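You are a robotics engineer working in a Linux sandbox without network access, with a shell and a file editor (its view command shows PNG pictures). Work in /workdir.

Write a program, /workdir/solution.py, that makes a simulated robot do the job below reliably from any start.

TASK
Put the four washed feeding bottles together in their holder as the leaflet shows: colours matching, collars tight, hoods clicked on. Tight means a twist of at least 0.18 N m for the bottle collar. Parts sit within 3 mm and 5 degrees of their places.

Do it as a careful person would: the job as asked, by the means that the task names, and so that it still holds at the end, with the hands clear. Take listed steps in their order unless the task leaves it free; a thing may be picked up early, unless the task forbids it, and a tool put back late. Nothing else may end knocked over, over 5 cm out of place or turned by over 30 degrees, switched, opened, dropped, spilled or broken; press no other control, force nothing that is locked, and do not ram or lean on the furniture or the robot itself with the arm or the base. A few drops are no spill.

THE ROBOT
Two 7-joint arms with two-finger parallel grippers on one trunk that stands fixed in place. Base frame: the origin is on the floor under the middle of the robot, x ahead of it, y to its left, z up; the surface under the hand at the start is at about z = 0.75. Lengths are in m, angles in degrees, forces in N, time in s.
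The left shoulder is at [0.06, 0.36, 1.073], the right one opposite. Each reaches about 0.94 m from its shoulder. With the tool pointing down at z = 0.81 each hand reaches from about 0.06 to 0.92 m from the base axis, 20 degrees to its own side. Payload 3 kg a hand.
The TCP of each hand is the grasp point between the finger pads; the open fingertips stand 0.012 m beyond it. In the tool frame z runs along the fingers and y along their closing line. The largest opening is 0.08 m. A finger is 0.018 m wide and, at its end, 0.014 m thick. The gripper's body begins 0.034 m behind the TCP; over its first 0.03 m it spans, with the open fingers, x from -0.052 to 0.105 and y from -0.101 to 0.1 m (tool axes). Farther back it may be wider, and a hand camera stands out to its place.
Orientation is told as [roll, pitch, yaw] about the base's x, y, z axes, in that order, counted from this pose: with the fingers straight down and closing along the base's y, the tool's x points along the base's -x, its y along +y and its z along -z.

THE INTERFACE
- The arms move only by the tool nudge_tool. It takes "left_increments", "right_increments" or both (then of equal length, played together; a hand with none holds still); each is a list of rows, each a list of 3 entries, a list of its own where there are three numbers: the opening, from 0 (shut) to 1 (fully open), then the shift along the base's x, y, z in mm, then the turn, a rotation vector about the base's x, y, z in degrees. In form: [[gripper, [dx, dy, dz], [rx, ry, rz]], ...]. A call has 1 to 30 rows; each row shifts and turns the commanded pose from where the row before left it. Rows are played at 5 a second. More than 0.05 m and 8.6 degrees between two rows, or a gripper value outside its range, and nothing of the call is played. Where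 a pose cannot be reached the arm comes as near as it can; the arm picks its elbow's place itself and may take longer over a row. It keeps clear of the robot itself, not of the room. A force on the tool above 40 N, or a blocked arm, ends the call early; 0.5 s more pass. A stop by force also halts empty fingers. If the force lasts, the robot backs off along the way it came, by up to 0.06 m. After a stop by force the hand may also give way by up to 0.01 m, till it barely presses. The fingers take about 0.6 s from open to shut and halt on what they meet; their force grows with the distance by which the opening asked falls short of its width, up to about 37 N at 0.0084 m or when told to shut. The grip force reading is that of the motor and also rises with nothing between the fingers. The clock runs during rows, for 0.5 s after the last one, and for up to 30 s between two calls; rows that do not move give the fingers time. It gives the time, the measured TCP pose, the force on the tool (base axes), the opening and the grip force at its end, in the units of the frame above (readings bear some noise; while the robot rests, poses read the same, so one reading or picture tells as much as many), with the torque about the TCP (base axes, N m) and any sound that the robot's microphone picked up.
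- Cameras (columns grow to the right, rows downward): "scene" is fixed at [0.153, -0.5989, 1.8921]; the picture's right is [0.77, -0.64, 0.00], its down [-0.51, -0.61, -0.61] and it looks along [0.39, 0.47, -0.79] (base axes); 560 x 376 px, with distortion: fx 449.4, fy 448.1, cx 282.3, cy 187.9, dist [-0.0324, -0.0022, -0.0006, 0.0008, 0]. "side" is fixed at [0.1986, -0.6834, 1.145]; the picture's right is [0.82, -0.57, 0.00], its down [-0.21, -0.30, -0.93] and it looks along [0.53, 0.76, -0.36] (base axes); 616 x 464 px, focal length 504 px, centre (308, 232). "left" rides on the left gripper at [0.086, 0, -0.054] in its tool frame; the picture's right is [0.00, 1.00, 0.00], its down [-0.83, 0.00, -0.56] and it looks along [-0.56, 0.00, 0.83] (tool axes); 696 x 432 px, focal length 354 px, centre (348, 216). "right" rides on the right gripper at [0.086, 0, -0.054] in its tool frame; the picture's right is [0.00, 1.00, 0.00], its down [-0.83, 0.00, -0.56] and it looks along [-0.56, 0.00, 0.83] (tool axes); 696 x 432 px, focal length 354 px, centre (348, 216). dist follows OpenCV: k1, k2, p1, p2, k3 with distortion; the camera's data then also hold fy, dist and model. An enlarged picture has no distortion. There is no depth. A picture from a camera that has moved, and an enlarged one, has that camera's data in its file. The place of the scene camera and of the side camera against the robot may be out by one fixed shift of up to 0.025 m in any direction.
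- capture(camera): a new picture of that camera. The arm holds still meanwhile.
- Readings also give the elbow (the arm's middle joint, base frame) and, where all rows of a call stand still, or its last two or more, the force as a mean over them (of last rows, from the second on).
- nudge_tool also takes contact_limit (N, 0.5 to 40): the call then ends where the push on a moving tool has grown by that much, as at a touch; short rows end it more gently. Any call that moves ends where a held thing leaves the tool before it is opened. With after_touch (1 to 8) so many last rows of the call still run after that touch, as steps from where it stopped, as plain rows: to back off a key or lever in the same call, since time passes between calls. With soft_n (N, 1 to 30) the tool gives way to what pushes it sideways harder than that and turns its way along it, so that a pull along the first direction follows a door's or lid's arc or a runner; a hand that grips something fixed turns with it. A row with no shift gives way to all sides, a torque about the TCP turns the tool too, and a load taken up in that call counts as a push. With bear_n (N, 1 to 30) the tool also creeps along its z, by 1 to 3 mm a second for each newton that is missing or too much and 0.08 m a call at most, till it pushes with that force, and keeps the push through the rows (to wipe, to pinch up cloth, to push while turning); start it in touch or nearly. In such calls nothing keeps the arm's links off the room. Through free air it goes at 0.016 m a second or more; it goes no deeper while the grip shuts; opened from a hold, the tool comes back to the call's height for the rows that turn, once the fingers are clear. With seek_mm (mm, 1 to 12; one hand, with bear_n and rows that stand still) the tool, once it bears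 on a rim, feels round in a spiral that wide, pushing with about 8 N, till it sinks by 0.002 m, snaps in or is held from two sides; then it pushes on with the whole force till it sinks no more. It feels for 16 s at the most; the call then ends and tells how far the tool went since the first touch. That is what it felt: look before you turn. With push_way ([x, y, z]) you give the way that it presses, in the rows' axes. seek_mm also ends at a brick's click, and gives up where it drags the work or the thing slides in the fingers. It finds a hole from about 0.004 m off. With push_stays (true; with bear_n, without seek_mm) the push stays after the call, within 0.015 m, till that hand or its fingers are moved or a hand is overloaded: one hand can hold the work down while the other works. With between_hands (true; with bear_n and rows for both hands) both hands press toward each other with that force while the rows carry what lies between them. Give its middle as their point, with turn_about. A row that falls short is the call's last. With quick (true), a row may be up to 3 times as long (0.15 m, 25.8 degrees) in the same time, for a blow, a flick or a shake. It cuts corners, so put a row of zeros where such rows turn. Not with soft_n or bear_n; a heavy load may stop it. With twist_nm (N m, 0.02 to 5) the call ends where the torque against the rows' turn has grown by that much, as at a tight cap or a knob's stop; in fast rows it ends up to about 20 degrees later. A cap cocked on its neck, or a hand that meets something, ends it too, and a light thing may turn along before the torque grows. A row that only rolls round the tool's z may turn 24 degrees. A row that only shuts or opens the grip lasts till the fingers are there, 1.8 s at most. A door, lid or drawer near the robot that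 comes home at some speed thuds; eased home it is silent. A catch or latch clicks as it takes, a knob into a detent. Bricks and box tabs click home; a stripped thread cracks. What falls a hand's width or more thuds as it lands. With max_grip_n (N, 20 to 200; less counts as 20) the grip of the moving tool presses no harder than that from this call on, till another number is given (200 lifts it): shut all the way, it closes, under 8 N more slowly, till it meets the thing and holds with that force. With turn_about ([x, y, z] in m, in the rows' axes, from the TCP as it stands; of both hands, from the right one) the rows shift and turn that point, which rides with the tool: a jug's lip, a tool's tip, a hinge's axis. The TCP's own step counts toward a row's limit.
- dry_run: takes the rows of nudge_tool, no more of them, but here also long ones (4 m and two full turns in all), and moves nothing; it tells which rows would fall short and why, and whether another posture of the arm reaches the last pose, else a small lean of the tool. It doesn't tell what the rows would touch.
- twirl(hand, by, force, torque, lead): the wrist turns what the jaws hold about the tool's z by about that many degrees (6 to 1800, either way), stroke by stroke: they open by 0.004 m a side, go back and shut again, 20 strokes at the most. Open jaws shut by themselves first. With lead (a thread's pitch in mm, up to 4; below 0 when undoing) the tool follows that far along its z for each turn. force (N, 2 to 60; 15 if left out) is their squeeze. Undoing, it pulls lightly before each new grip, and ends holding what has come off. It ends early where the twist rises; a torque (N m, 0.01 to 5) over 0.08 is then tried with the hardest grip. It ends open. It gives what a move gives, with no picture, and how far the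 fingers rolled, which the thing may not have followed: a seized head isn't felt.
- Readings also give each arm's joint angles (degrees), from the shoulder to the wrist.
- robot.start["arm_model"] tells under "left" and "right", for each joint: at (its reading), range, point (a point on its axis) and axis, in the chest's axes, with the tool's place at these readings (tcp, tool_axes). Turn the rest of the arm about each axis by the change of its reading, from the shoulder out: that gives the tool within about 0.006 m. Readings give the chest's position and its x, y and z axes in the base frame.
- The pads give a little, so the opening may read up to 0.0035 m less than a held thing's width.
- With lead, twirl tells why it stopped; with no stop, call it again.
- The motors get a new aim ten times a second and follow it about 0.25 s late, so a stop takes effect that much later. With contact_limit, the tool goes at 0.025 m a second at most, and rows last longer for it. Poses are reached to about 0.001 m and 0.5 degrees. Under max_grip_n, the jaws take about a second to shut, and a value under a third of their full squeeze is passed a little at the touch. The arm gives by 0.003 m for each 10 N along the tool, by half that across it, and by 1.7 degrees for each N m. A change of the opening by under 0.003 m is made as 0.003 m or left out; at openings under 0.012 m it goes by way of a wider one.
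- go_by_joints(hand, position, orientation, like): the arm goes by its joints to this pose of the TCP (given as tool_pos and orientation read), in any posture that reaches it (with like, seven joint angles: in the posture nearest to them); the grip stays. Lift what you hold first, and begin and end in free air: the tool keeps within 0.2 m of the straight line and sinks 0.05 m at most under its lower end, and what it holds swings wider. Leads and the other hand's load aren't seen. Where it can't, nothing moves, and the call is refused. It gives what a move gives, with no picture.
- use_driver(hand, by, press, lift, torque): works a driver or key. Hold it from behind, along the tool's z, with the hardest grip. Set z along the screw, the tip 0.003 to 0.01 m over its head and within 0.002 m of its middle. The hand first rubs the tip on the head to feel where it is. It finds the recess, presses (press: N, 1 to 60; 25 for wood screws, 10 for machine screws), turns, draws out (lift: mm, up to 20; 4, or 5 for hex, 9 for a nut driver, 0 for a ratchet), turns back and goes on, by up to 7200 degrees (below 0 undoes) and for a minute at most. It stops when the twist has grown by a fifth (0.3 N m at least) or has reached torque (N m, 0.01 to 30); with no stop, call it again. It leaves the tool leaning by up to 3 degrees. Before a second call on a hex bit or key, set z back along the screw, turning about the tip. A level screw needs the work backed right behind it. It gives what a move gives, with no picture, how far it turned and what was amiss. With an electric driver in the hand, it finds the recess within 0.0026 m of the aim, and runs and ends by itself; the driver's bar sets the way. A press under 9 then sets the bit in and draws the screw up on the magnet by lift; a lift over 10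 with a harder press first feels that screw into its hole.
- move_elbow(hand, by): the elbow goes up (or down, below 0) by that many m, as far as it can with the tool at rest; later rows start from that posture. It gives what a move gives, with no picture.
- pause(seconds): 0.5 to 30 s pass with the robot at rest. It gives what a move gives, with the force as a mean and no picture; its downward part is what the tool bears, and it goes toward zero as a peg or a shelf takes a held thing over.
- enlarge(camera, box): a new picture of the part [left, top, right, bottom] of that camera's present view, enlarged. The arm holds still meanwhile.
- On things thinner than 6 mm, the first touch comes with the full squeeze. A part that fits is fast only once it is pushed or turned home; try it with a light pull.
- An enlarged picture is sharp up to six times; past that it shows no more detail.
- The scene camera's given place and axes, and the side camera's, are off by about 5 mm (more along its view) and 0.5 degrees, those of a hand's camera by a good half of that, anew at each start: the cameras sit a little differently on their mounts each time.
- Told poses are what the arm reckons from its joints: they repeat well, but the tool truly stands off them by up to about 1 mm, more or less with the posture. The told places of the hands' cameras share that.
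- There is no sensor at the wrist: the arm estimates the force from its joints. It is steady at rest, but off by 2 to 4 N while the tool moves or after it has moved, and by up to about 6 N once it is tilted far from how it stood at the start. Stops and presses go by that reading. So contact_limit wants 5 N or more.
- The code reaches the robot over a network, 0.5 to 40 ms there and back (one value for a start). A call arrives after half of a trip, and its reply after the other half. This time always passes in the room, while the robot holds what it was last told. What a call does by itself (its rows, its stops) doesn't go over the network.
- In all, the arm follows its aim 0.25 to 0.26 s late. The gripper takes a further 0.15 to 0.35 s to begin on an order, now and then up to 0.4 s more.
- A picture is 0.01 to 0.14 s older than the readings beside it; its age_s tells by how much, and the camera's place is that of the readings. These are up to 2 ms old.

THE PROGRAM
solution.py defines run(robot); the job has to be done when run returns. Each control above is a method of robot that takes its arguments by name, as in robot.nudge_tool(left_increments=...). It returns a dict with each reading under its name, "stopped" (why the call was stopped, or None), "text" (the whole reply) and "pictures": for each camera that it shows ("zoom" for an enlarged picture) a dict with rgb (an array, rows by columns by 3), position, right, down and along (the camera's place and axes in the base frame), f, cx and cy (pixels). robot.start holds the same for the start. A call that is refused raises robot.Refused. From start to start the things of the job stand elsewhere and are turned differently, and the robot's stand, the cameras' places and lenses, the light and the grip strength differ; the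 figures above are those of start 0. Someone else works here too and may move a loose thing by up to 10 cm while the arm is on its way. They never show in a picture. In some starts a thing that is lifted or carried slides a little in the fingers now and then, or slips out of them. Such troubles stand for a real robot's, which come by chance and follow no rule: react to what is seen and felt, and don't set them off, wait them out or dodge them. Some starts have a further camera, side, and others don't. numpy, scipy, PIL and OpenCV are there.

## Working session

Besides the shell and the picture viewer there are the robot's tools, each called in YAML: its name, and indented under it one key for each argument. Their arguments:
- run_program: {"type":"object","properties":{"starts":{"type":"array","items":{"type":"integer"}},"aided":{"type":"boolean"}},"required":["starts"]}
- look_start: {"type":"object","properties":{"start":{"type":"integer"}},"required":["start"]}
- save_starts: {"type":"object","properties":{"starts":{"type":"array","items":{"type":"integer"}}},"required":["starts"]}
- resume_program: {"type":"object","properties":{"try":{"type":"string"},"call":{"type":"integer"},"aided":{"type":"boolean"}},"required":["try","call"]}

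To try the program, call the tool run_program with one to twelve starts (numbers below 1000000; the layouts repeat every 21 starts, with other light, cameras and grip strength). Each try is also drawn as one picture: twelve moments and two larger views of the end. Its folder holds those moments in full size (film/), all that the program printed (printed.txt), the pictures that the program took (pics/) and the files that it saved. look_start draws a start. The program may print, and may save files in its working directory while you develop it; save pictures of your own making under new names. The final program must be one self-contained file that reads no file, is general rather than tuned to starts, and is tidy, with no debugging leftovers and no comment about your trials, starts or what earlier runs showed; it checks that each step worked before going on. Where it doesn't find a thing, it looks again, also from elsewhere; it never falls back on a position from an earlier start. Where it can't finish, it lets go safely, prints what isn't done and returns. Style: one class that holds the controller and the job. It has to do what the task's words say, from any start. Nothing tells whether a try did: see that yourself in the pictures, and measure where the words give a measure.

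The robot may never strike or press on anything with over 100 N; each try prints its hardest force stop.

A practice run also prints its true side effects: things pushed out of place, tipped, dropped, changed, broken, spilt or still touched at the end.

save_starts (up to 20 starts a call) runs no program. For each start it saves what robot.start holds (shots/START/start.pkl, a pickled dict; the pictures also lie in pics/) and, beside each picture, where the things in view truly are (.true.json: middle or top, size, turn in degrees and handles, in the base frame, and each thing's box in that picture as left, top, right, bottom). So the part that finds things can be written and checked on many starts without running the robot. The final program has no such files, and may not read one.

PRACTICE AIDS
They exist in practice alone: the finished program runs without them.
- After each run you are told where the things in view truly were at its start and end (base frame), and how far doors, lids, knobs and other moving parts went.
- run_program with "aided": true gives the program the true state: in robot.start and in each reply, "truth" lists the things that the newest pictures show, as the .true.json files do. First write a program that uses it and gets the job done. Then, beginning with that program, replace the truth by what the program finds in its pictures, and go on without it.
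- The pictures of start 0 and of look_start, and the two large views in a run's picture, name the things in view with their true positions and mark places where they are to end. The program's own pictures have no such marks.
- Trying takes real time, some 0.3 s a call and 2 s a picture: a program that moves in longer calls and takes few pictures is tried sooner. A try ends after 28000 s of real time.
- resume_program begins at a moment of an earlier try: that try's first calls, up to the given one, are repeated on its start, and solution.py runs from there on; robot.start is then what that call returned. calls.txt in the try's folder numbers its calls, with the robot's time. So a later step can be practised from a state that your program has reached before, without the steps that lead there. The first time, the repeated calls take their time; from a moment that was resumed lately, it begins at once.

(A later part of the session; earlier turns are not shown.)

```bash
np.set_printoptions(precision=4, suppress=True, linewidth=200)
_J = Record(job=None, n=0, calls=0, quiet=0)
def _t(): return f"[{_J.calls} t{_J.job.state['clock']:.0f}]"
def _d(p): return f"{p.kind}/{p.colour} {(p.p / MM).round(1)} t{tilt_of(p.a):.0f} q{p.quality:.2f}"
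def _draw(v, parts, name):
    im = np.clip(v.rgb * v.lens.gain, 0, 255).astype(np.uint8)
    for p in parts:
        if p.kind == 'box': continue
        P, N, T, s = outline(p, v.eye, max(1.5 * MM, np.linalg.norm(p.p - v.eye) / 70)); k = ~hidden(P, v.eye, [o for o in parts if o is not p and o.kind != 'box'])
        for (x, y), f in zip(project(v, P[k]), s[k]):
            if abs(x) < 3000 and abs(y) < 3000: cv2.circle(im, (int(x * 16), int(y * 16)), 12, (255, 0, 0) if f else (0, 255, 255), -1, cv2.LINE_AA, 4)
    cv2.putText(im, name, (4, 16), 0, .55, (255, 0, 255), 2)
    cv2.imwrite(f'v_{name}.jpg', im[..., ::-1], [cv2.IMWRITE_JPEG_QUALITY, 80])
class _Counted:
    def __init__(s, r): s.r = r; s.start = r.start; s.Refused = r.Refused
    def __getattr__(s, n):
        def f(**k):
            _J.calls += 1; r = getattr(s.r, n)(**k)
            if r.get('truth'): _J.truth = r['truth']
            return r
        return f
def _truth(p):
    T = [t for t in getattr(_J, 'truth', []) if {'bottle': 'feeding', 'ring': 'xx'}.get(p.kind, p.kind) in t['name']]
    if not T: return ''
    t = min(T, key=lambda t: np.linalg.norm(middle(p) - t['centre'])); e = (middle(p) - t['centre']) / MM
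    return f" ERR {e.round(1)} tilt {t['tilt']}" if np.linalg.norm(e) < 25 else ''
class Logged(BottleAssembly):
    def __init__(s, robot):
        super().__init__(_Counted(robot)); _J.job = s; s.last = None; s.inhand = []
    def call(s, control, **k):
        st = super().call(control, **k)
        if st or s.state.get('heard'):
            h = k.get('hand') or [h for h in SIDE if h + '_increments' in k][0]
            print(_t(), '   stop', (st or '')[:130].split('; the comm')[0], s.state.get('heard'), s.state[h + '_tool_pos'], 'F', s.state[h + '_force'], 'w', s.state[h + '_gripper_width'])
        return st
    def flush(s):
        if s.last:
            v, name = s.last; s.last = None; _draw(v, s.loose + sum(s.stacks.values(), []) + s.inhand, name); s.inhand = []
    def play(s, hand, steps, **k):
        s.flush(); r = super().play(hand, steps, **k)
        if 'bear_n' in k: print(_t(), '   bear', k, s.state[hand + '_tool_pos'], 'F', s.state[hand + '_force'], 'w', s.state[hand + '_gripper_width'], [l[:200] for l in s.state['text'].split('\n') if not l.startswith(('left', 'right', 'chest', 'clock', 'truth'))] if 'seek_mm' in k else '')
        return r
    def look(s, hand):
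        v = super().look(hand); v.n = _J.calls; v.hand = hand; s.last = v, f'{_J.calls:04d}'
        _J.views[v.n] = (hand, v.tool, v.opening); return v
    def tour(s):
        s.views = super().tour(); return s.views
    def survey(s):
        t = time.process_time(); super().survey()
        print(_t(), 'SURVEY', s.centre(), len(s.fixtures) - 3, 'blocks; wanted', s.wanted(), f'cpu {time.process_time() - t:.0f}', [(l.shift / MM).round(1) for l in s.lenses.values()])
        print('   weak:', [_d(p) + f' s{getattr(p, "score", 0):.2f}' for p in s.loose if p.quality < .35 or getattr(p, 'score', 1) < .65])
        for v in s.views: _draw(v, s.loose + sum(s.stacks.values(), []), f'{v.n:04d}')
        s.last = None; s.dump()
    def dump(s):
        pickle.dump({k: v for k, v in vars(s).items() if k not in ('robot', 'state', 'views', 'last', 'inhand') and (k != 'floor' or _J.floor is not v)}, open(f'state_{_J.calls:04d}.pkl', 'wb')); _J.floor = s.floor
        pickle.dump(_J.views, open('views.pkl', 'wb'))
    def next_step(s):
        s.flush(); s.dump(); print(_t(), 'STEP', s.left_to_do()[0][0])
        try: super().next_step()
        except Exception: s.flush(); s.dump(); print(_t(), 'FAILED'); raise
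    def close_on(s, hand, hold, part):
        was = middle(part); print(_t(), ' take', hand, _d(part), f'slant {np.degrees(np.arctan2(hold.a[0], -hold.a[2])):.0f} w{hold.grip.width}')
        try: super().close_on(hand, hold, part)
        finally: print(_t(), '   seen', _d(part), 'moved', ((middle(part) - was) / MM).round(1), _truth(part), 'tool', s.state[hand + '_orientation'], 'w', s.state[hand + '_gripper_width'], s.state[hand + '_grasp_force'])
    def check_held(s, hand, view):
        h = s.held[hand]; p, a = h.p, h.a; part = super().check_held(hand, view); s.inhand = [part]
        print(_t(), f'   held d{((h.p - p) / MM).round(1)} da{np.degrees(np.cross(a, h.a)).round(1)} q{part.quality:.2f} w{view.opening}', _truth(part)); return part
    def follow_stack(s, colour, view, around=()):
        k = s.stacks[colour]; was = k[len(k) > 1].p; p = super().follow_stack(colour, view, around)
        print(_t(), f'   stack {colour} {(p / MM).round(1)} d{((p - was) / MM).round(1)} off-ring {((p - k[0].p) / MM).round(1)[:2]} q', [round(float(x.quality), 2) for x in k], _truth(k[len(k) > 1])); return p
    def descend(s, hand, p, R):
        r = super().descend(hand, p, R); print(_t(), f'   down {((s.pose(hand)[0] - p) / MM).round(1)} F', s.state[hand + '_force'], f'tilt {tilt_of(-R[:, 2]):.0f}'); return r
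    def check_seated(s, hand, part, colour):
        try: super().check_seated(hand, part, colour)
        finally: print(_t(), '   seated', _d(part), 'off', ((part.p - s.seat(part.kind, colour).p) / MM).round(1), _truth(part))
    def set_down(s, hand, rest):
        print(_t(), ' set down', _d(rest)); super().set_down(hand, rest)
    def make_room(s):
        c = s.centre(); super().make_room(); print(_t(), 'ROOM', ((s.centre() - c) / MM).round(1), [round(float(stance(s.arms, {k: stack_up(v[0], ('bottle', 'teat')) for k, v in s.stacks.items()}, c, s.fixtures, s.floor)[0]), 1) for c in COLOURS])
    def twist(s, hand):
        log, play = [], s.play
        def spy(*a, **k):
            r = play(*a, **k); log.append((s.state[hand + '_torque'][2], s.state[OTHER[hand] + '_torque'][2])); return r
        log.append((s.state[hand + '_torque'][2], s.state[OTHER[hand] + '_torque'][2])); s.play = spy
        try: r = super().twist(hand)
        finally: del s.play
        print(_t(), '   twist', hand, r, log, 'F', s.state[hand + '_force'], s.state[OTHER[hand] + '_force'], s.state[OTHER[hand] + '_joint angles']); return r
def run(robot):
    _J.views = {}; _J.floor = None
    job = Logged(robot)
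    if RESUME:
        import glob
        for f in sorted(glob.glob(f'/workdir/runs/{RESUME[0]}/state_*.pkl')):
            if int(f[-8:-4]) <= RESUME[1]: vars(job).update(pickle.load(open(f, 'rb')))
        _J.calls = RESUME[1]; skip = [1, 1]
        for k, n in enumerate(('let_go_safely', 'survey')):
            def once(k=k, n=n): delattr(job, n)
            setattr(job, n, once)
    try: job.run()
    except Exception: traceback.print_exc(file=__import__('sys').stdout)
    job.flush(); print(_t(), 'END')
E
cat > src/build.py <<'E'
import sys
parts=[open(f'/workdir/src/{f}.py').read().strip('\n') for f in('head','a_geometry','b_vision','c_planning','d_job')]
text=parts[0]+'\n\n'+'\n\n\n'.join(parts[1:])+'\n'
if sys.argv[1:2]==['dev']:
    text+=f"\nRESUME = {(sys.argv[2],int(sys.argv[3])) if sys.argv[2:] else None}\n"+open('/workdir/dev/logging_tail.py').read()
open('/workdir/solution.py','w').write(text); compile(text,'solution.py','exec'); print(text.count('\n'),'lines')
E
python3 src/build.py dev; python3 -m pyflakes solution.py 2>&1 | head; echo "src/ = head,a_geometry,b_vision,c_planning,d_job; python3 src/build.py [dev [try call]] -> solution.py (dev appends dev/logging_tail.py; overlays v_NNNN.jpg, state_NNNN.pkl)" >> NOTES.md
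```

```text
1655 lines
python3.13: No module named pyflakes
```

run_program:
  starts: [0,3,4]
  aided: true

```text
start 0: the program ran to its end; ended at 1090 s after 603 calls; force stops 0; side effects: none; picture: runs/026_start0/film.png
truly, at the start (base frame, m): bottle holder middle [0.67, 0.135, 0.767], turned -91.0 degrees; feeding bottle middle [0.649, 0.405, 0.814], turned -91.0 degrees; vent tube middle [0.478, 0.368, 0.77], turned -18.0 degrees; rubber teat middle [0.533, -0.115, 0.777], turned -67.0 degrees; feeding bottle middle [0.641, 0.533, 0.814], turned 18.0 degrees; vent tube middle [0.469, 0.466, 0.77], turned -167.0 degrees; rubber teat middle [0.466, -0.079, 0.774], turned -61.0 degrees; feeding bottle middle [0.763, 0.415, 0.814], turned 48.0 degrees; vent tube middle [0.514, 0.43, 0.77], turned -55.0 degrees; rubber teat middle [0.675, -0.088, 0.777], turned -90.0 degrees; feeding bottle middle [0.567, 0.517, 0.814], turned -90.0 degrees; vent tube middle [0.73, 0.535, 0.77], turned 35.0 degrees; rubber teat middle [0.835, -0.153, 0.769], turned -93.0 degrees; bottle collar middle [0.605, -0.134, 0.768], turned 13.0 degrees; bottle hood middle [0.741, -0.071, 0.781], turned 103.0 degrees; bottle collar middle [0.943, -0.267, 0.76], turned -126.0 degrees
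truly, at the end (base frame, m): bottle holder middle [0.669, 0.126, 0.767], turned -91.0 degrees; feeding bottle middle [0.671, 0.243, 0.816], turned -91.0 degrees; vent tube middle [0.478, 0.368, 0.77], turned -18.0 degrees; rubber teat middle [0.533, -0.115, 0.777], turned -67.0 degrees; feeding bottle middle [0.67, 0.166, 0.816], turned 23.0 degrees; vent tube middle [0.469, 0.466, 0.77], turned -167.0 degrees; rubber teat middle [0.466, -0.079, 0.774], turned -61.0 degrees; feeding bottle middle [0.668, 0.088, 0.816], turned 49.0 degrees; vent tube middle [0.514, 0.43, 0.77], turned -56.0 degrees; rubber teat middle [0.675, -0.088, 0.777], turned -90.0 degrees; feeding bottle middle [0.667, 0.01, 0.816], turned -78.0 degrees; vent tube middle [0.73, 0.535, 0.77], turned 35.0 degrees; rubber teat middle [0.835, -0.153, 0.769], turned -93.0 degrees; bottle collar middle [0.605, -0.134, 0.768], turned 13.0 degrees; bottle hood middle [0.741, -0.071, 0.781], turned 103.0 degrees; bottle collar middle [0.943, -0.267, 0.76], turned -126.0 degrees
4 0.76  ] 4 blocks; wanted [] cpu 10 [array([0.4, 1. , 1.3]), array([-1.1, -2.7, -0.8])]
   weak: []
[434 t761] STEP tube
[434 t761]  take right tube/white [493.5 405.  761.3] t78 q0.55 slant 45 w0.015
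[438 t780]    seen tube/white [493.5 405.  761.3] t78 q0.00 moved [0. 0. 0.]  ERR [ 1.4 -0.6 -0.2] tilt 78 tool [-10.1, -32.6, 76.7] w 0.08 0.1
[438 t780] FAILED
Setback: the white tube is not where it was
[474 t833] SURVEY [0.6701 0.1264 0.76  ] 4 blocks; wanted [] cpu 10 [array([0.7, 1. , 1.3]), array([-1.1, -2.7, -0.7])]
   weak: []
[474 t833] STEP tube
[474 t833]  take right tube/white [493.2 405.  761.6] t78 q0.63 slant 45 w0.015
[478 t852]    seen tube/white [493.2 405.  761.6] t78 q0.00 moved [0. 0. 0.]  ERR [ 1.1 -0.6  0. ] tilt 78 tool [-10.5, -32.4, 77.0] w 0.08 0.1
[478 t852] FAILED
Setback: the white tube is not where it was
[514 t904] SURVEY [0.67   0.1265 0.76  ] 4 blocks; wanted [] cpu 10 [array([0.7, 1.3, 1.4]), array([-1.1, -2.8, -0.7])]
   weak: []
[514 t904] STEP tube
[514 t904]  take right tube/white [493.4 405.4 761.7] t78 q0.64 slant 45 w0.015
[518 t923]    seen tube/white [493.4 405.4 761.7] t78 q0.00 moved [-0.  0.  0.]  ERR [ 1.4 -0.3  0. ] tilt 78 tool [-9.9, -32.9, 76.8] w 0.08 0.0
[518 t923] FAILED
Setback: the white tube is not where it was
[554 t976] SURVEY [0.67   0.1264 0.76  ] 4 blocks; wanted [] cpu 10 [array([0.8, 1.2, 1.4]), array([-1.3, -2.5, -0.8])]
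   weak: []
[554 t976] STEP tube
[554 t976]  take right tube/white [493.9 405.5 761.5] t78 q0.64 slant 45 w0.015
[559 t1004]    seen tube/white [493.9 405.5 761.5] t78 q0.00 moved [0. 0. 0.]  ERR [ 1.8 -0.  -0. ] tilt 78 tool [9.2, -32.8, 62.7] w 0.08 0.1
[559 t1004] FAILED
Setback: the white tube is not where it was
[595 t1055] SURVEY [0.6699 0.1259 0.76  ] 4 blocks; wanted [] cpu 9 [array([0.6, 1.1, 1.1]), array([-1.1, -2.7, -0.6])]
   weak: []
[595 t1055] STEP tube
[595 t1055]  take right tube/white [493.5 405.4 761.5] t78 q0.62 slant 45 w0.015
[600 t1081]    seen tube/white [493.5 405.4 761.5] t78 q0.00 moved [0. 0. 0.]  ERR [ 1.4 -0.2 -0.1] tilt 78 tool [9.4, -32.6, 62.6] w 0.08 0.1
[600 t1081] FAILED
Setback: the white tube is not where it was
Not done: tube (pink), tube (blue), tube (yellow), tube (green), teat (pink), teat (blue), teat (yellow), teat (green), collar (pink), collar (blue), collar (yellow), collar (green), tightening (pink), tightening (blue), tightening (yellow), tightening (green), hood (pink), hood (blue), hood (yellow), hood (green)
[603 t1090] END

start 3: the program ran to its end; ended at 531 s after 290 calls; force stops 0; side effects: bb bottle blue is still touched; picture: runs/026_start3/film.png
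truly, at the start (base frame, m): bottle holder middle [0.657, 0.031, 0.767], turned -91.0 degrees; feeding bottle middle [0.631, 0.446, 0.814], turned 156.0 degrees; vent tube middle [0.399, 0.464, 0.765], turned 56.0 degrees; rubber teat middle [0.433, -0.226, 0.777], turned -8.0 degrees; feeding bottle middle [0.436, 0.324, 0.814], turned -155.0 degrees; vent tube middle [0.541, 0.456, 0.77], turned 51.0 degrees; rubber teat middle [0.491, -0.211, 0.777], turned 11.0 degrees; feeding bottle middle [0.709, 0.347, 0.814], turned 33.0 degrees; vent tube middle [0.623, 0.383, 0.77], turned 13.0 degrees; rubber teat middle [0.648, -0.194, 0.777], turned -48.0 degrees; feeding bottle middle [0.53, 0.374, 0.814], turned -83.0 degrees; vent tube middle [0.792, 0.355, 0.791], turned 31.0 degrees; rubber teat middle [0.734, -0.163, 0.777], turned 73.0 degrees; bottle collar middle [0.556, -0.271, 0.768], turned 171.0 degrees; bottle hood middle [0.761, -0.351, 0.779], turned -55.0 degrees; bottle collar middle [0.753, -0.266, 0.766], turned -71.0 degrees
truly, at the end (base frame, m): bottle holder middle [0.657, 0.031, 0.767], turned -92.0 degrees; feeding bottle middle [0.66, 0.148, 0.816], turned 156.0 degrees; vent tube middle [0.399, 0.464, 0.765], turned 56.0 degrees; rubber teat middle [0.433, -0.226, 0.777], turned -8.0 degrees; feeding bottle middle [0.661, 0.072, 0.858], turned 175.0 degrees; rubber teat middle [0.491, -0.211, 0.777], turned 11.0 degrees; feeding bottle middle [0.655, -0.008, 0.816], turned 33.0 degrees; rubber teat middle [0.648, -0.194, 0.777], turned -48.0 degrees; feeding bottle middle [0.654, -0.087, 0.816], turned -83.0 degrees; vent tube middle [0.792, 0.355, 0.791], turned 31.0 degrees; rubber teat middle [0.734, -0.163, 0.777], turned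 73.0 degrees; bottle collar middle [0.556, -0.271, 0.768], turned 171.0 degrees; bottle hood middle [0.761, -0.351, 0.779], turned -55.0 degrees; bottle collar middle [0.753, -0.266, 0.766], turned -71.0 degrees; bottle hood middle [0.653, -0.414, 0.778], turned 81.0 degrees; bottle collar middle [0.445, -0.327, 0.768], turned 38.0 degrees
 751.2] t0 q0.55 s0.52', 'tube/white [792.5 354.9 751.2] t0 q0.53 s0.64']
[254 t458] STEP bottle
[254 t458]  take left bottle/blue [578.2 134.3 751.2] t0 q0.55 slant 0 w0.05
[262 t499]    down [ 0.8 -0.3 -0. ] F [-1.6, 1.3, 1.0] tilt 0
[263 t500]    seen bottle/blue [579.4 134.6 750.7] t0 q0.72 moved [ 1.3 -0.1 -0.4]  ERR [0.5 0.5 0.7] tilt 0 tool [-0.2, 0.1, -135.0] w 0.0493 27.7
[266 t503]    held d[-2.  -0.2  2.4] da[0.3 0.8 0. ] q0.43 w0.0493  ERR [-1.5 -2.2 -1.3] tilt 0
[270 t507]    held d[-0.8 -0.7  1. ] da[ 0.6  0.7 -0. ] q0.33 w0.0493  ERR [-3.1 -3.2 -2.9] tilt 1
[270 t507]    stack blue [659.   69.1 760. ] d[ 1.3 -0.8  0. ] off-ring [0. 0.] q [0.6] 
[273 t512]    stop stopped in row 7 (left hand): the force on the tool changed by as much as was asked None [0.6617, 0.0736, 0.8677] F [-3.0, 1.4, -1.3] w 0.0493
[273 t512]    down [-0.8  0.2 18.4] F [-3.0, 1.4, -1.3] tilt 2
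[278 t516]    held d[-1.8 -0.9  0.4] da[ 0.5 -1.1 -0. ] q0.35 w0.0493  ERR [-2.4 -3.3 -3. ] tilt 3
[278 t516]    stack blue [659.   69.3 760. ] d[-0.   0.2  0. ] off-ring [0. 0.] q [0.58] 
[281 t521]    stop stopped in row 7 (left hand): the force on the tool changed by as much as was asked None [0.6622, 0.0724, 0.8685] F [-1.4, 1.6, -1.0] w 0.0493
[281 t521]    down [-0.4 -1.1 18.7] F [-1.4, 1.6, -1.0] tilt 1
[286 t525]    held d[-2.   0.3 -0. ] da[-0.1 -1.4 -0. ] q0.35 w0.0493  ERR [-3.1 -3.2 -3.1] tilt 3
[286 t525]    stack blue [659.2  69.3 760. ] d[0.2 0.  0. ] off-ring [0. 0.] q [0.58] 
[289 t530]    stop stopped in row 8 (left hand): the force on the tool changed by as much as was asked None [0.6617, 0.0725, 0.8673] F [-2.1, 0.5, 0.5] w 0.0493
[289 t530]    down [-0.9 -1.  17.4] F [-2.1, 0.5, 0.5] tilt 2
[290 t531] FAILED
Setback: the bottle does not go onto the blue place
Traceback (most recent call last):
  File "solution.py", line 1653, in run
    try: job.run()
         ~~~~~~~^^
  File "solution.py", line 1528, in run
    self.let_go_safely()
    ~~~~~~~~~~~~~~~~~~^^
  File "solution.py", line 1521, in let_go_safely
    self.set_down(hand, self.resting_place(part, first)[0])
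                        ~~~~~~~~~~~~~~~~~~^^^^^^^^^^^^^
  File "solution.py", line 1199, in resting_place
    for tilt, angle in [(0, 0)] * (part.kind != 'tube') + rests * (part.kind == 'tube' or part.a[2] < .5):
                                                          ~~~~~~^~~~~~~~~~~~~~~~~~~~~~~~~~~~~~~~~~~~~~~~~
TypeError: can't multiply sequence by non-int of type 'numpy.bool'
[290 t531] END

start 4: the program ran to its end; ended at 1509 s after 807 calls; force stops 0; side effects: none; picture: runs/026_start4/film.png
truly, at the start (base frame, m): bottle holder middle [0.529, 0.026, 0.767], turned -73.0 degrees; feeding bottle middle [0.4, 0.441, 0.814], turned -35.0 degrees; vent tube middle [0.578, 0.336, 0.77], turned -15.0 degrees; rubber teat middle [0.415, -0.188, 0.777], turned -90.0 degrees; feeding bottle middle [0.386, 0.297, 0.814], turned 123.0 degrees; vent tube middle [0.468, 0.4, 0.77], turned 52.0 degrees; rubber teat middle [0.385, -0.424, 0.769], turned 19.0 degrees; feeding bottle middle [0.661, 0.392, 0.814], turned -11.0 degrees; vent tube middle [0.476, 0.3, 0.77], turned 114.0 degrees; rubber teat middle [0.584, -0.417, 0.769], turned -94.0 degrees; feeding bottle middle [0.571, 0.412, 0.814], turned -63.0 degrees; vent tube middle [0.632, 0.204, 0.765], turned -163.0 degrees; rubber teat middle [0.818, -0.352, 0.769], turned -16.0 degrees; bottle collar middle [0.495, -0.265, 0.768], turned -90.0 degrees; bottle hood middle [0.655, -0.348, 0.781], turned -90.0 degrees; bottle collar middle [0.663, -0.197, 0.768], turned -158.0 degrees
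truly, at the end (base frame, m): bottle holder middle [0.529, 0.026, 0.767], turned -73.0 degrees; feeding bottle middle [0.495, 0.138, 0.816], turned -66.0 degrees; vent tube middle [0.578, 0.336, 0.77], turned -15.0 degrees; rubber teat middle [0.415, -0.188, 0.777], turned -90.0 degrees; feeding bottle middle [0.516, 0.063, 0.816], turned 108.0 degrees; vent tube middle [0.54, -0.01, 0.847], turned 10.0 degrees; rubber teat middle [0.385, -0.424, 0.769], turned 19.0 degrees; feeding bottle middle [0.54, -0.011, 0.816], turned -11.0 degrees; vent tube middle [0.394, 0.078, 0.762], turned -73.0 degrees; rubber teat middle [0.584, -0.417, 0.769], turned -94.0 degrees; feeding bottle middle [0.563, -0.085, 0.816], turned -93.0 degrees; vent tube middle [0.495, 0.139, 0.847], turned 42.0 degrees; rubber teat middle [0.818, -0.352, 0.769], turned -16.0 degrees; bottle collar middle [0.495, -0.265, 0.768], turned -90.0 degrees; bottle hood middle [0.655, -0.348, 0.781], turned -90.0 degrees; bottle collar middle [0.663, -0.197, 0.768], turned -158.0 degrees
5 w0.0137  ERR [-0.6 -1.3  0.5] tilt 78
[669 t1230]    down [-0.   0.9  0.2] F [0.6, -0.3, 1.7] tilt 17
[706 t1280] SURVEY [0.5286 0.0267 0.76  ] 4 blocks; wanted [('tube', 'white')] cpu 19 [array([ 4. ,  1.1, -3. ]), array([ 1.7,  0.2, -2.6])]
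   weak: ['collar/yellow [ 388.7 -258.8  759.1] t1 q0.43 s0.63']
[706 t1280] STEP tube
[706 t1280]  take left tube/white [405.1  -2.  753.7] t78 q0.53 slant -45 w0.015
[715 t1322]    down [0.3 0.3 0. ] F [-0.6, -0.5, 2.4] tilt 34
[716 t1323]    seen tube/white [404.5  -2.2 754.3] t79 q0.54 moved [-1.2 -0.3 -0. ]  ERR [-0.4 -1.4 -0.7] tilt 79 tool [7.8, 33.8, -82.8] w 0.0137 27.9
[719 t1326]    held d[-0.5 -0.5  0.3] da[ 0.  -0.2 -0. ] q0.62 w0.0137  ERR [-0.6 -1.9 -0.5] tilt 79
[723 t1332]    held d[ 0.8 -0.5  1.2] da[ 0.1 -0.4 -0.1] q0.35 w0.0137  ERR [-1.5 -0.6 -0.5] tilt 1
[723 t1332] FAILED
Setback: the holder is not where it was
[723 t1332]  set down tube/white [428.   84.2 753.9] t78 q0.00
[727 t1340]    held d[-1.9  1.2 -1.8] da[-0.5  0.4  0.5] q0.80 w0.0137  ERR [-2.3  0.1 -1. ] tilt 78
[729 t1343]    down [ 0.9 -0.7  0.6] F [-1.1, -1.0, -0.1] tilt 34
[766 t1398] SURVEY [0.5284 0.0267 0.76  ] 4 blocks; wanted [('tube', 'white')] cpu 21 [array([ 4.5,  1. , -3.2]), array([ 1.8,  0.4, -2.7])]
   weak: ['collar/yellow [ 388.7 -258.9  759.2] t1 q0.44 s0.63']
[766 t1398] STEP tube
[766 t1398]  take right tube/white [434.1  83.6 755. ] t79 q0.56 slant -30 w0.015
[769 t1430]    seen tube/white [434.1  83.6 755. ] t79 q0.56 moved [0. 0. 0.]  ERR [ 0.4 -0.9  0.9] tilt 78 tool [-11.6, -9.6, 59.1] w 0.0798 0.1
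[769 t1430] FAILED
Setback: the right hand does not reach [0.351 0.07  0.842]
[803 t1475] SURVEY [0.5284 0.0268 0.76  ] 4 blocks; wanted [('tube', 'white')] cpu 20 [array([ 4. ,  0.9, -2.8]), array([ 1.8,  0.2, -2.7])]
   weak: ['collar/yellow [ 388.7 -258.6  759.2] t1 q0.40 s0.63']
[803 t1475] STEP tube
[803 t1475]  take left tube/white [433.8  84.3 755. ] t79 q0.51 slant -45 w0.015
[806 t1506]    seen tube/white [433.8  84.3 755. ] t79 q0.51 moved [0. 0. 0.]  ERR [ 0.1 -0.4  0.9] tilt 78 tool [12.8, -1.9, -67.2] w 0.08 0.0
[806 t1506] FAILED
Setback: the left hand does not reach [0.351 0.07  0.841]
Not done: tube (blue), tube (yellow), tube (green), teat (pink), teat (blue), teat (yellow), teat (green), collar (pink), collar (blue), collar (yellow), collar (green), tightening (pink), tightening (blue), tightening (yellow), tightening (green), hood (pink), hood (blue), hood (yellow), hood (green)
[807 t1509] END
```

```bash
cd /workdir && wc -l src/*.py dev/*.py && cat src/build.py && cat src/head.py && cat src/a_geometry.py
```

```text
   105 src/a_geometry.py
   581 src/b_vision.py
     6 src/build.py
   206 src/c_planning.py
   643 src/d_job.py
     9 src/head.py
    55 dev/cal0.py
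    12 dev/data.py
    25 dev/e1.py
    25 dev/e10.py
    21 dev/e11.py
    14 dev/e12.py
    33 dev/e13.py
    18 dev/e14.py
    13 dev/e15.py
    19 dev/e16.py
    31 dev/e17.py
    35 dev/e18.py
    24 dev/e2.py
    26 dev/e3.py
    36 dev/e4.py
    26 dev/e5.py
    12 dev/e6.py
    12 dev/e7.py
    24 dev/e8.py
    22 dev/e9.py
    28 dev/kin.py
   105 dev/logging_tail.py
    62 dev/measure.py
    14 dev/montage.py
    13 dev/sheet.py
     8 dev/truth.py
    87 dev/vcore.py
    94 dev/vt.py
    61 dev/xlib.py
    52 dev/xvis.py
  2557 total
import sys
parts=[open(f'/workdir/src/{f}.py').read().strip('\n') for f in('head','a_geometry','b_vision','c_planning','d_job')]
text=parts[0]+'\n\n'+'\n\n\n'.join(parts[1:])+'\n'
if sys.argv[1:2]==['dev']:
    text+=f"\nRESUME = {(sys.argv[2],int(sys.argv[3])) if sys.argv[2:] else None}\n"+open('/workdir/dev/logging_tail.py').read()
open('/workdir/solution.py','w').write(text); compile(text,'solution.py','exec'); print(text.count('\n'),'lines')
from itertools import permutations
from types import SimpleNamespace as Record

import cv2
import numpy as np
from scipy import ndimage
from scipy.linalg import block_diag
from scipy.spatial.transform import Rotation

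MM = 1e-3
UP = np.array([0., 0., 1.])
DOWNWARD = np.diag([-1., 1., -1.])          # tool axes with the fingers down and no yaw
SIDE = {'left': 1, 'right': -1}
OTHER = {'left': 'right', 'right': 'left'}


def unit(v):
    v = np.asarray(v, float)
    return v / (np.linalg.norm(v, axis=-1, keepdims=True) + 1e-12)


def turn(rotvec):
    return Rotation.from_rotvec(rotvec).as_matrix()


def rotvec(R):
    return Rotation.from_matrix(R).as_rotvec()


def least_turn(a, b):
    """The smallest rotation that takes the direction a to b."""
    return turn(unit(np.cross(a, b) + 1e-9 * across(a)[0]) * np.arccos(np.clip(a @ b, -1, 1)))


def angle_between(R, Q):
    return np.degrees(np.linalg.norm(rotvec(R @ Q.swapaxes(-1, -2)), axis=-1))


def across(a):
    """Two unit vectors square to a and to each other."""
    e = unit(np.cross(a, [0, 1, 0] if abs(a[1]) < .9 else [1, 0, 0]))
    return np.array([e, np.cross(a, e)])


def heading(angle):
    return np.stack([np.cos(angle), np.sin(angle), 0 * angle], -1)


def tilt_of(a):
    return np.degrees(np.arccos(np.clip(a[..., 2], -1, 1)))


def tool_axes(yaw, pitch=0.):
    """The tool pitched about its closing line, then yawed (degrees)."""
    angles = np.stack(np.broadcast_arrays(pitch, yaw), -1)
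    return Rotation.from_euler('yz', angles, degrees=True).as_matrix() @ DOWNWARD


def make_arm(start, hand):
    model = start['arm_model'][hand]
    axes, origin = np.array(start['chest axes']), np.array(start['chest position'])
    return Record(side=SIDE[hand], rest=np.radians(model['at']), limits=np.radians(model['range']),
                  axis=unit(np.array(model['axis']) @ axes), point=np.array(model['point']) @ axes + origin,
                  tcp=np.array(model['tcp']) @ axes + origin, R=turn(rotvec((np.array(model['tool_axes']) @ axes).T)))


def forward(arm, q):
    """Tool poses, joint places and joint axes for rows of joint angles."""
    R, t, places, axes = np.tile(np.eye(3), (len(q), 1, 1)), np.zeros((len(q), 3)), [], []
    for axis, point, angle in zip(arm.axis, arm.point, (q - arm.rest).T):
        places.append(R @ point + t)
        axes.append(R @ axis)
        R = R @ turn(angle[:, None] * axis)
        t = places[-1] - R @ point
    return R @ arm.tcp + t, R @ arm.R, np.stack(places, 1), np.stack(axes, 1)


def bearing(arm, p):
    return np.arctan2(p[..., 1] - arm.point[0, 1], p[..., 0] - arm.point[0, 0])


def lean_and_yaw(arm, p, R):
    """Split a tool pose into a lean from the vertical and a yaw that the wrist can take without wrapping round."""
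    z = R[..., 2]
    lean = unit(np.cross(-UP, z)) * np.arccos(np.clip(-z[..., 2:], -1, 1))
    x = (turn(-lean) @ R)[..., 0]
    middle = bearing(arm, p) + arm.side * arm.limits[6].mean()
    return lean, middle + (np.arctan2(-x[..., 1], -x[..., 0]) - middle + np.pi) % (2 * np.pi) - np.pi


def inverse(arm, p, R, seed=None):
    """Joint angles for rows of tool poses, whether they are reached well inside the limits, and the joint places."""
    q = np.tile(np.radians([0., 25, 0, 100, 0, 55, 0]) if seed is None else seed, (len(p), 1))
    q[:, 0] -= arm.side * bearing(arm, p)
    if seed is None:
        q[:, 6] = arm.side * (lean_and_yaw(arm, p, R)[1] - bearing(arm, p))
    low, high = (arm.limits + np.radians([[8, -8]] * 3 + [[36, -8]] + [[8, -8]] * 2 + [[14, -14]])).T
    for _ in range(30):
        t, now, places, axes = forward(arm, q)
        miss = np.c_[p - t, .2 * rotvec(R @ now.swapaxes(1, 2))]
        J = np.concatenate([np.cross(axes, t[:, None] - places), .2 * axes], 2)
        step = (J @ np.linalg.solve(J.swapaxes(1, 2) @ J + 1e-4 * np.eye(6), miss[..., None]))[..., 0]
        q = np.clip(q + step / np.maximum(1, np.abs(step).max(1, keepdims=True) / .3), low, high)
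    return q, np.linalg.norm(miss, axis=1) < .5 * MM, places


def glide(arm, start, end, count):
    """Tool poses that lead from start to end, the wrist turning the way that it can."""
    (lean0, yaw0), (lean1, yaw1) = lean_and_yaw(arm, *start), lean_and_yaw(arm, *end)
    s = np.linspace(0, 1, count)[:, None]
    return (start[0] + s * (end[0] - start[0]),
            turn(lean0 + s * (lean1 - lean0)) @ turn((yaw0 + s * (yaw1 - yaw0)) * UP) @ DOWNWARD)
```

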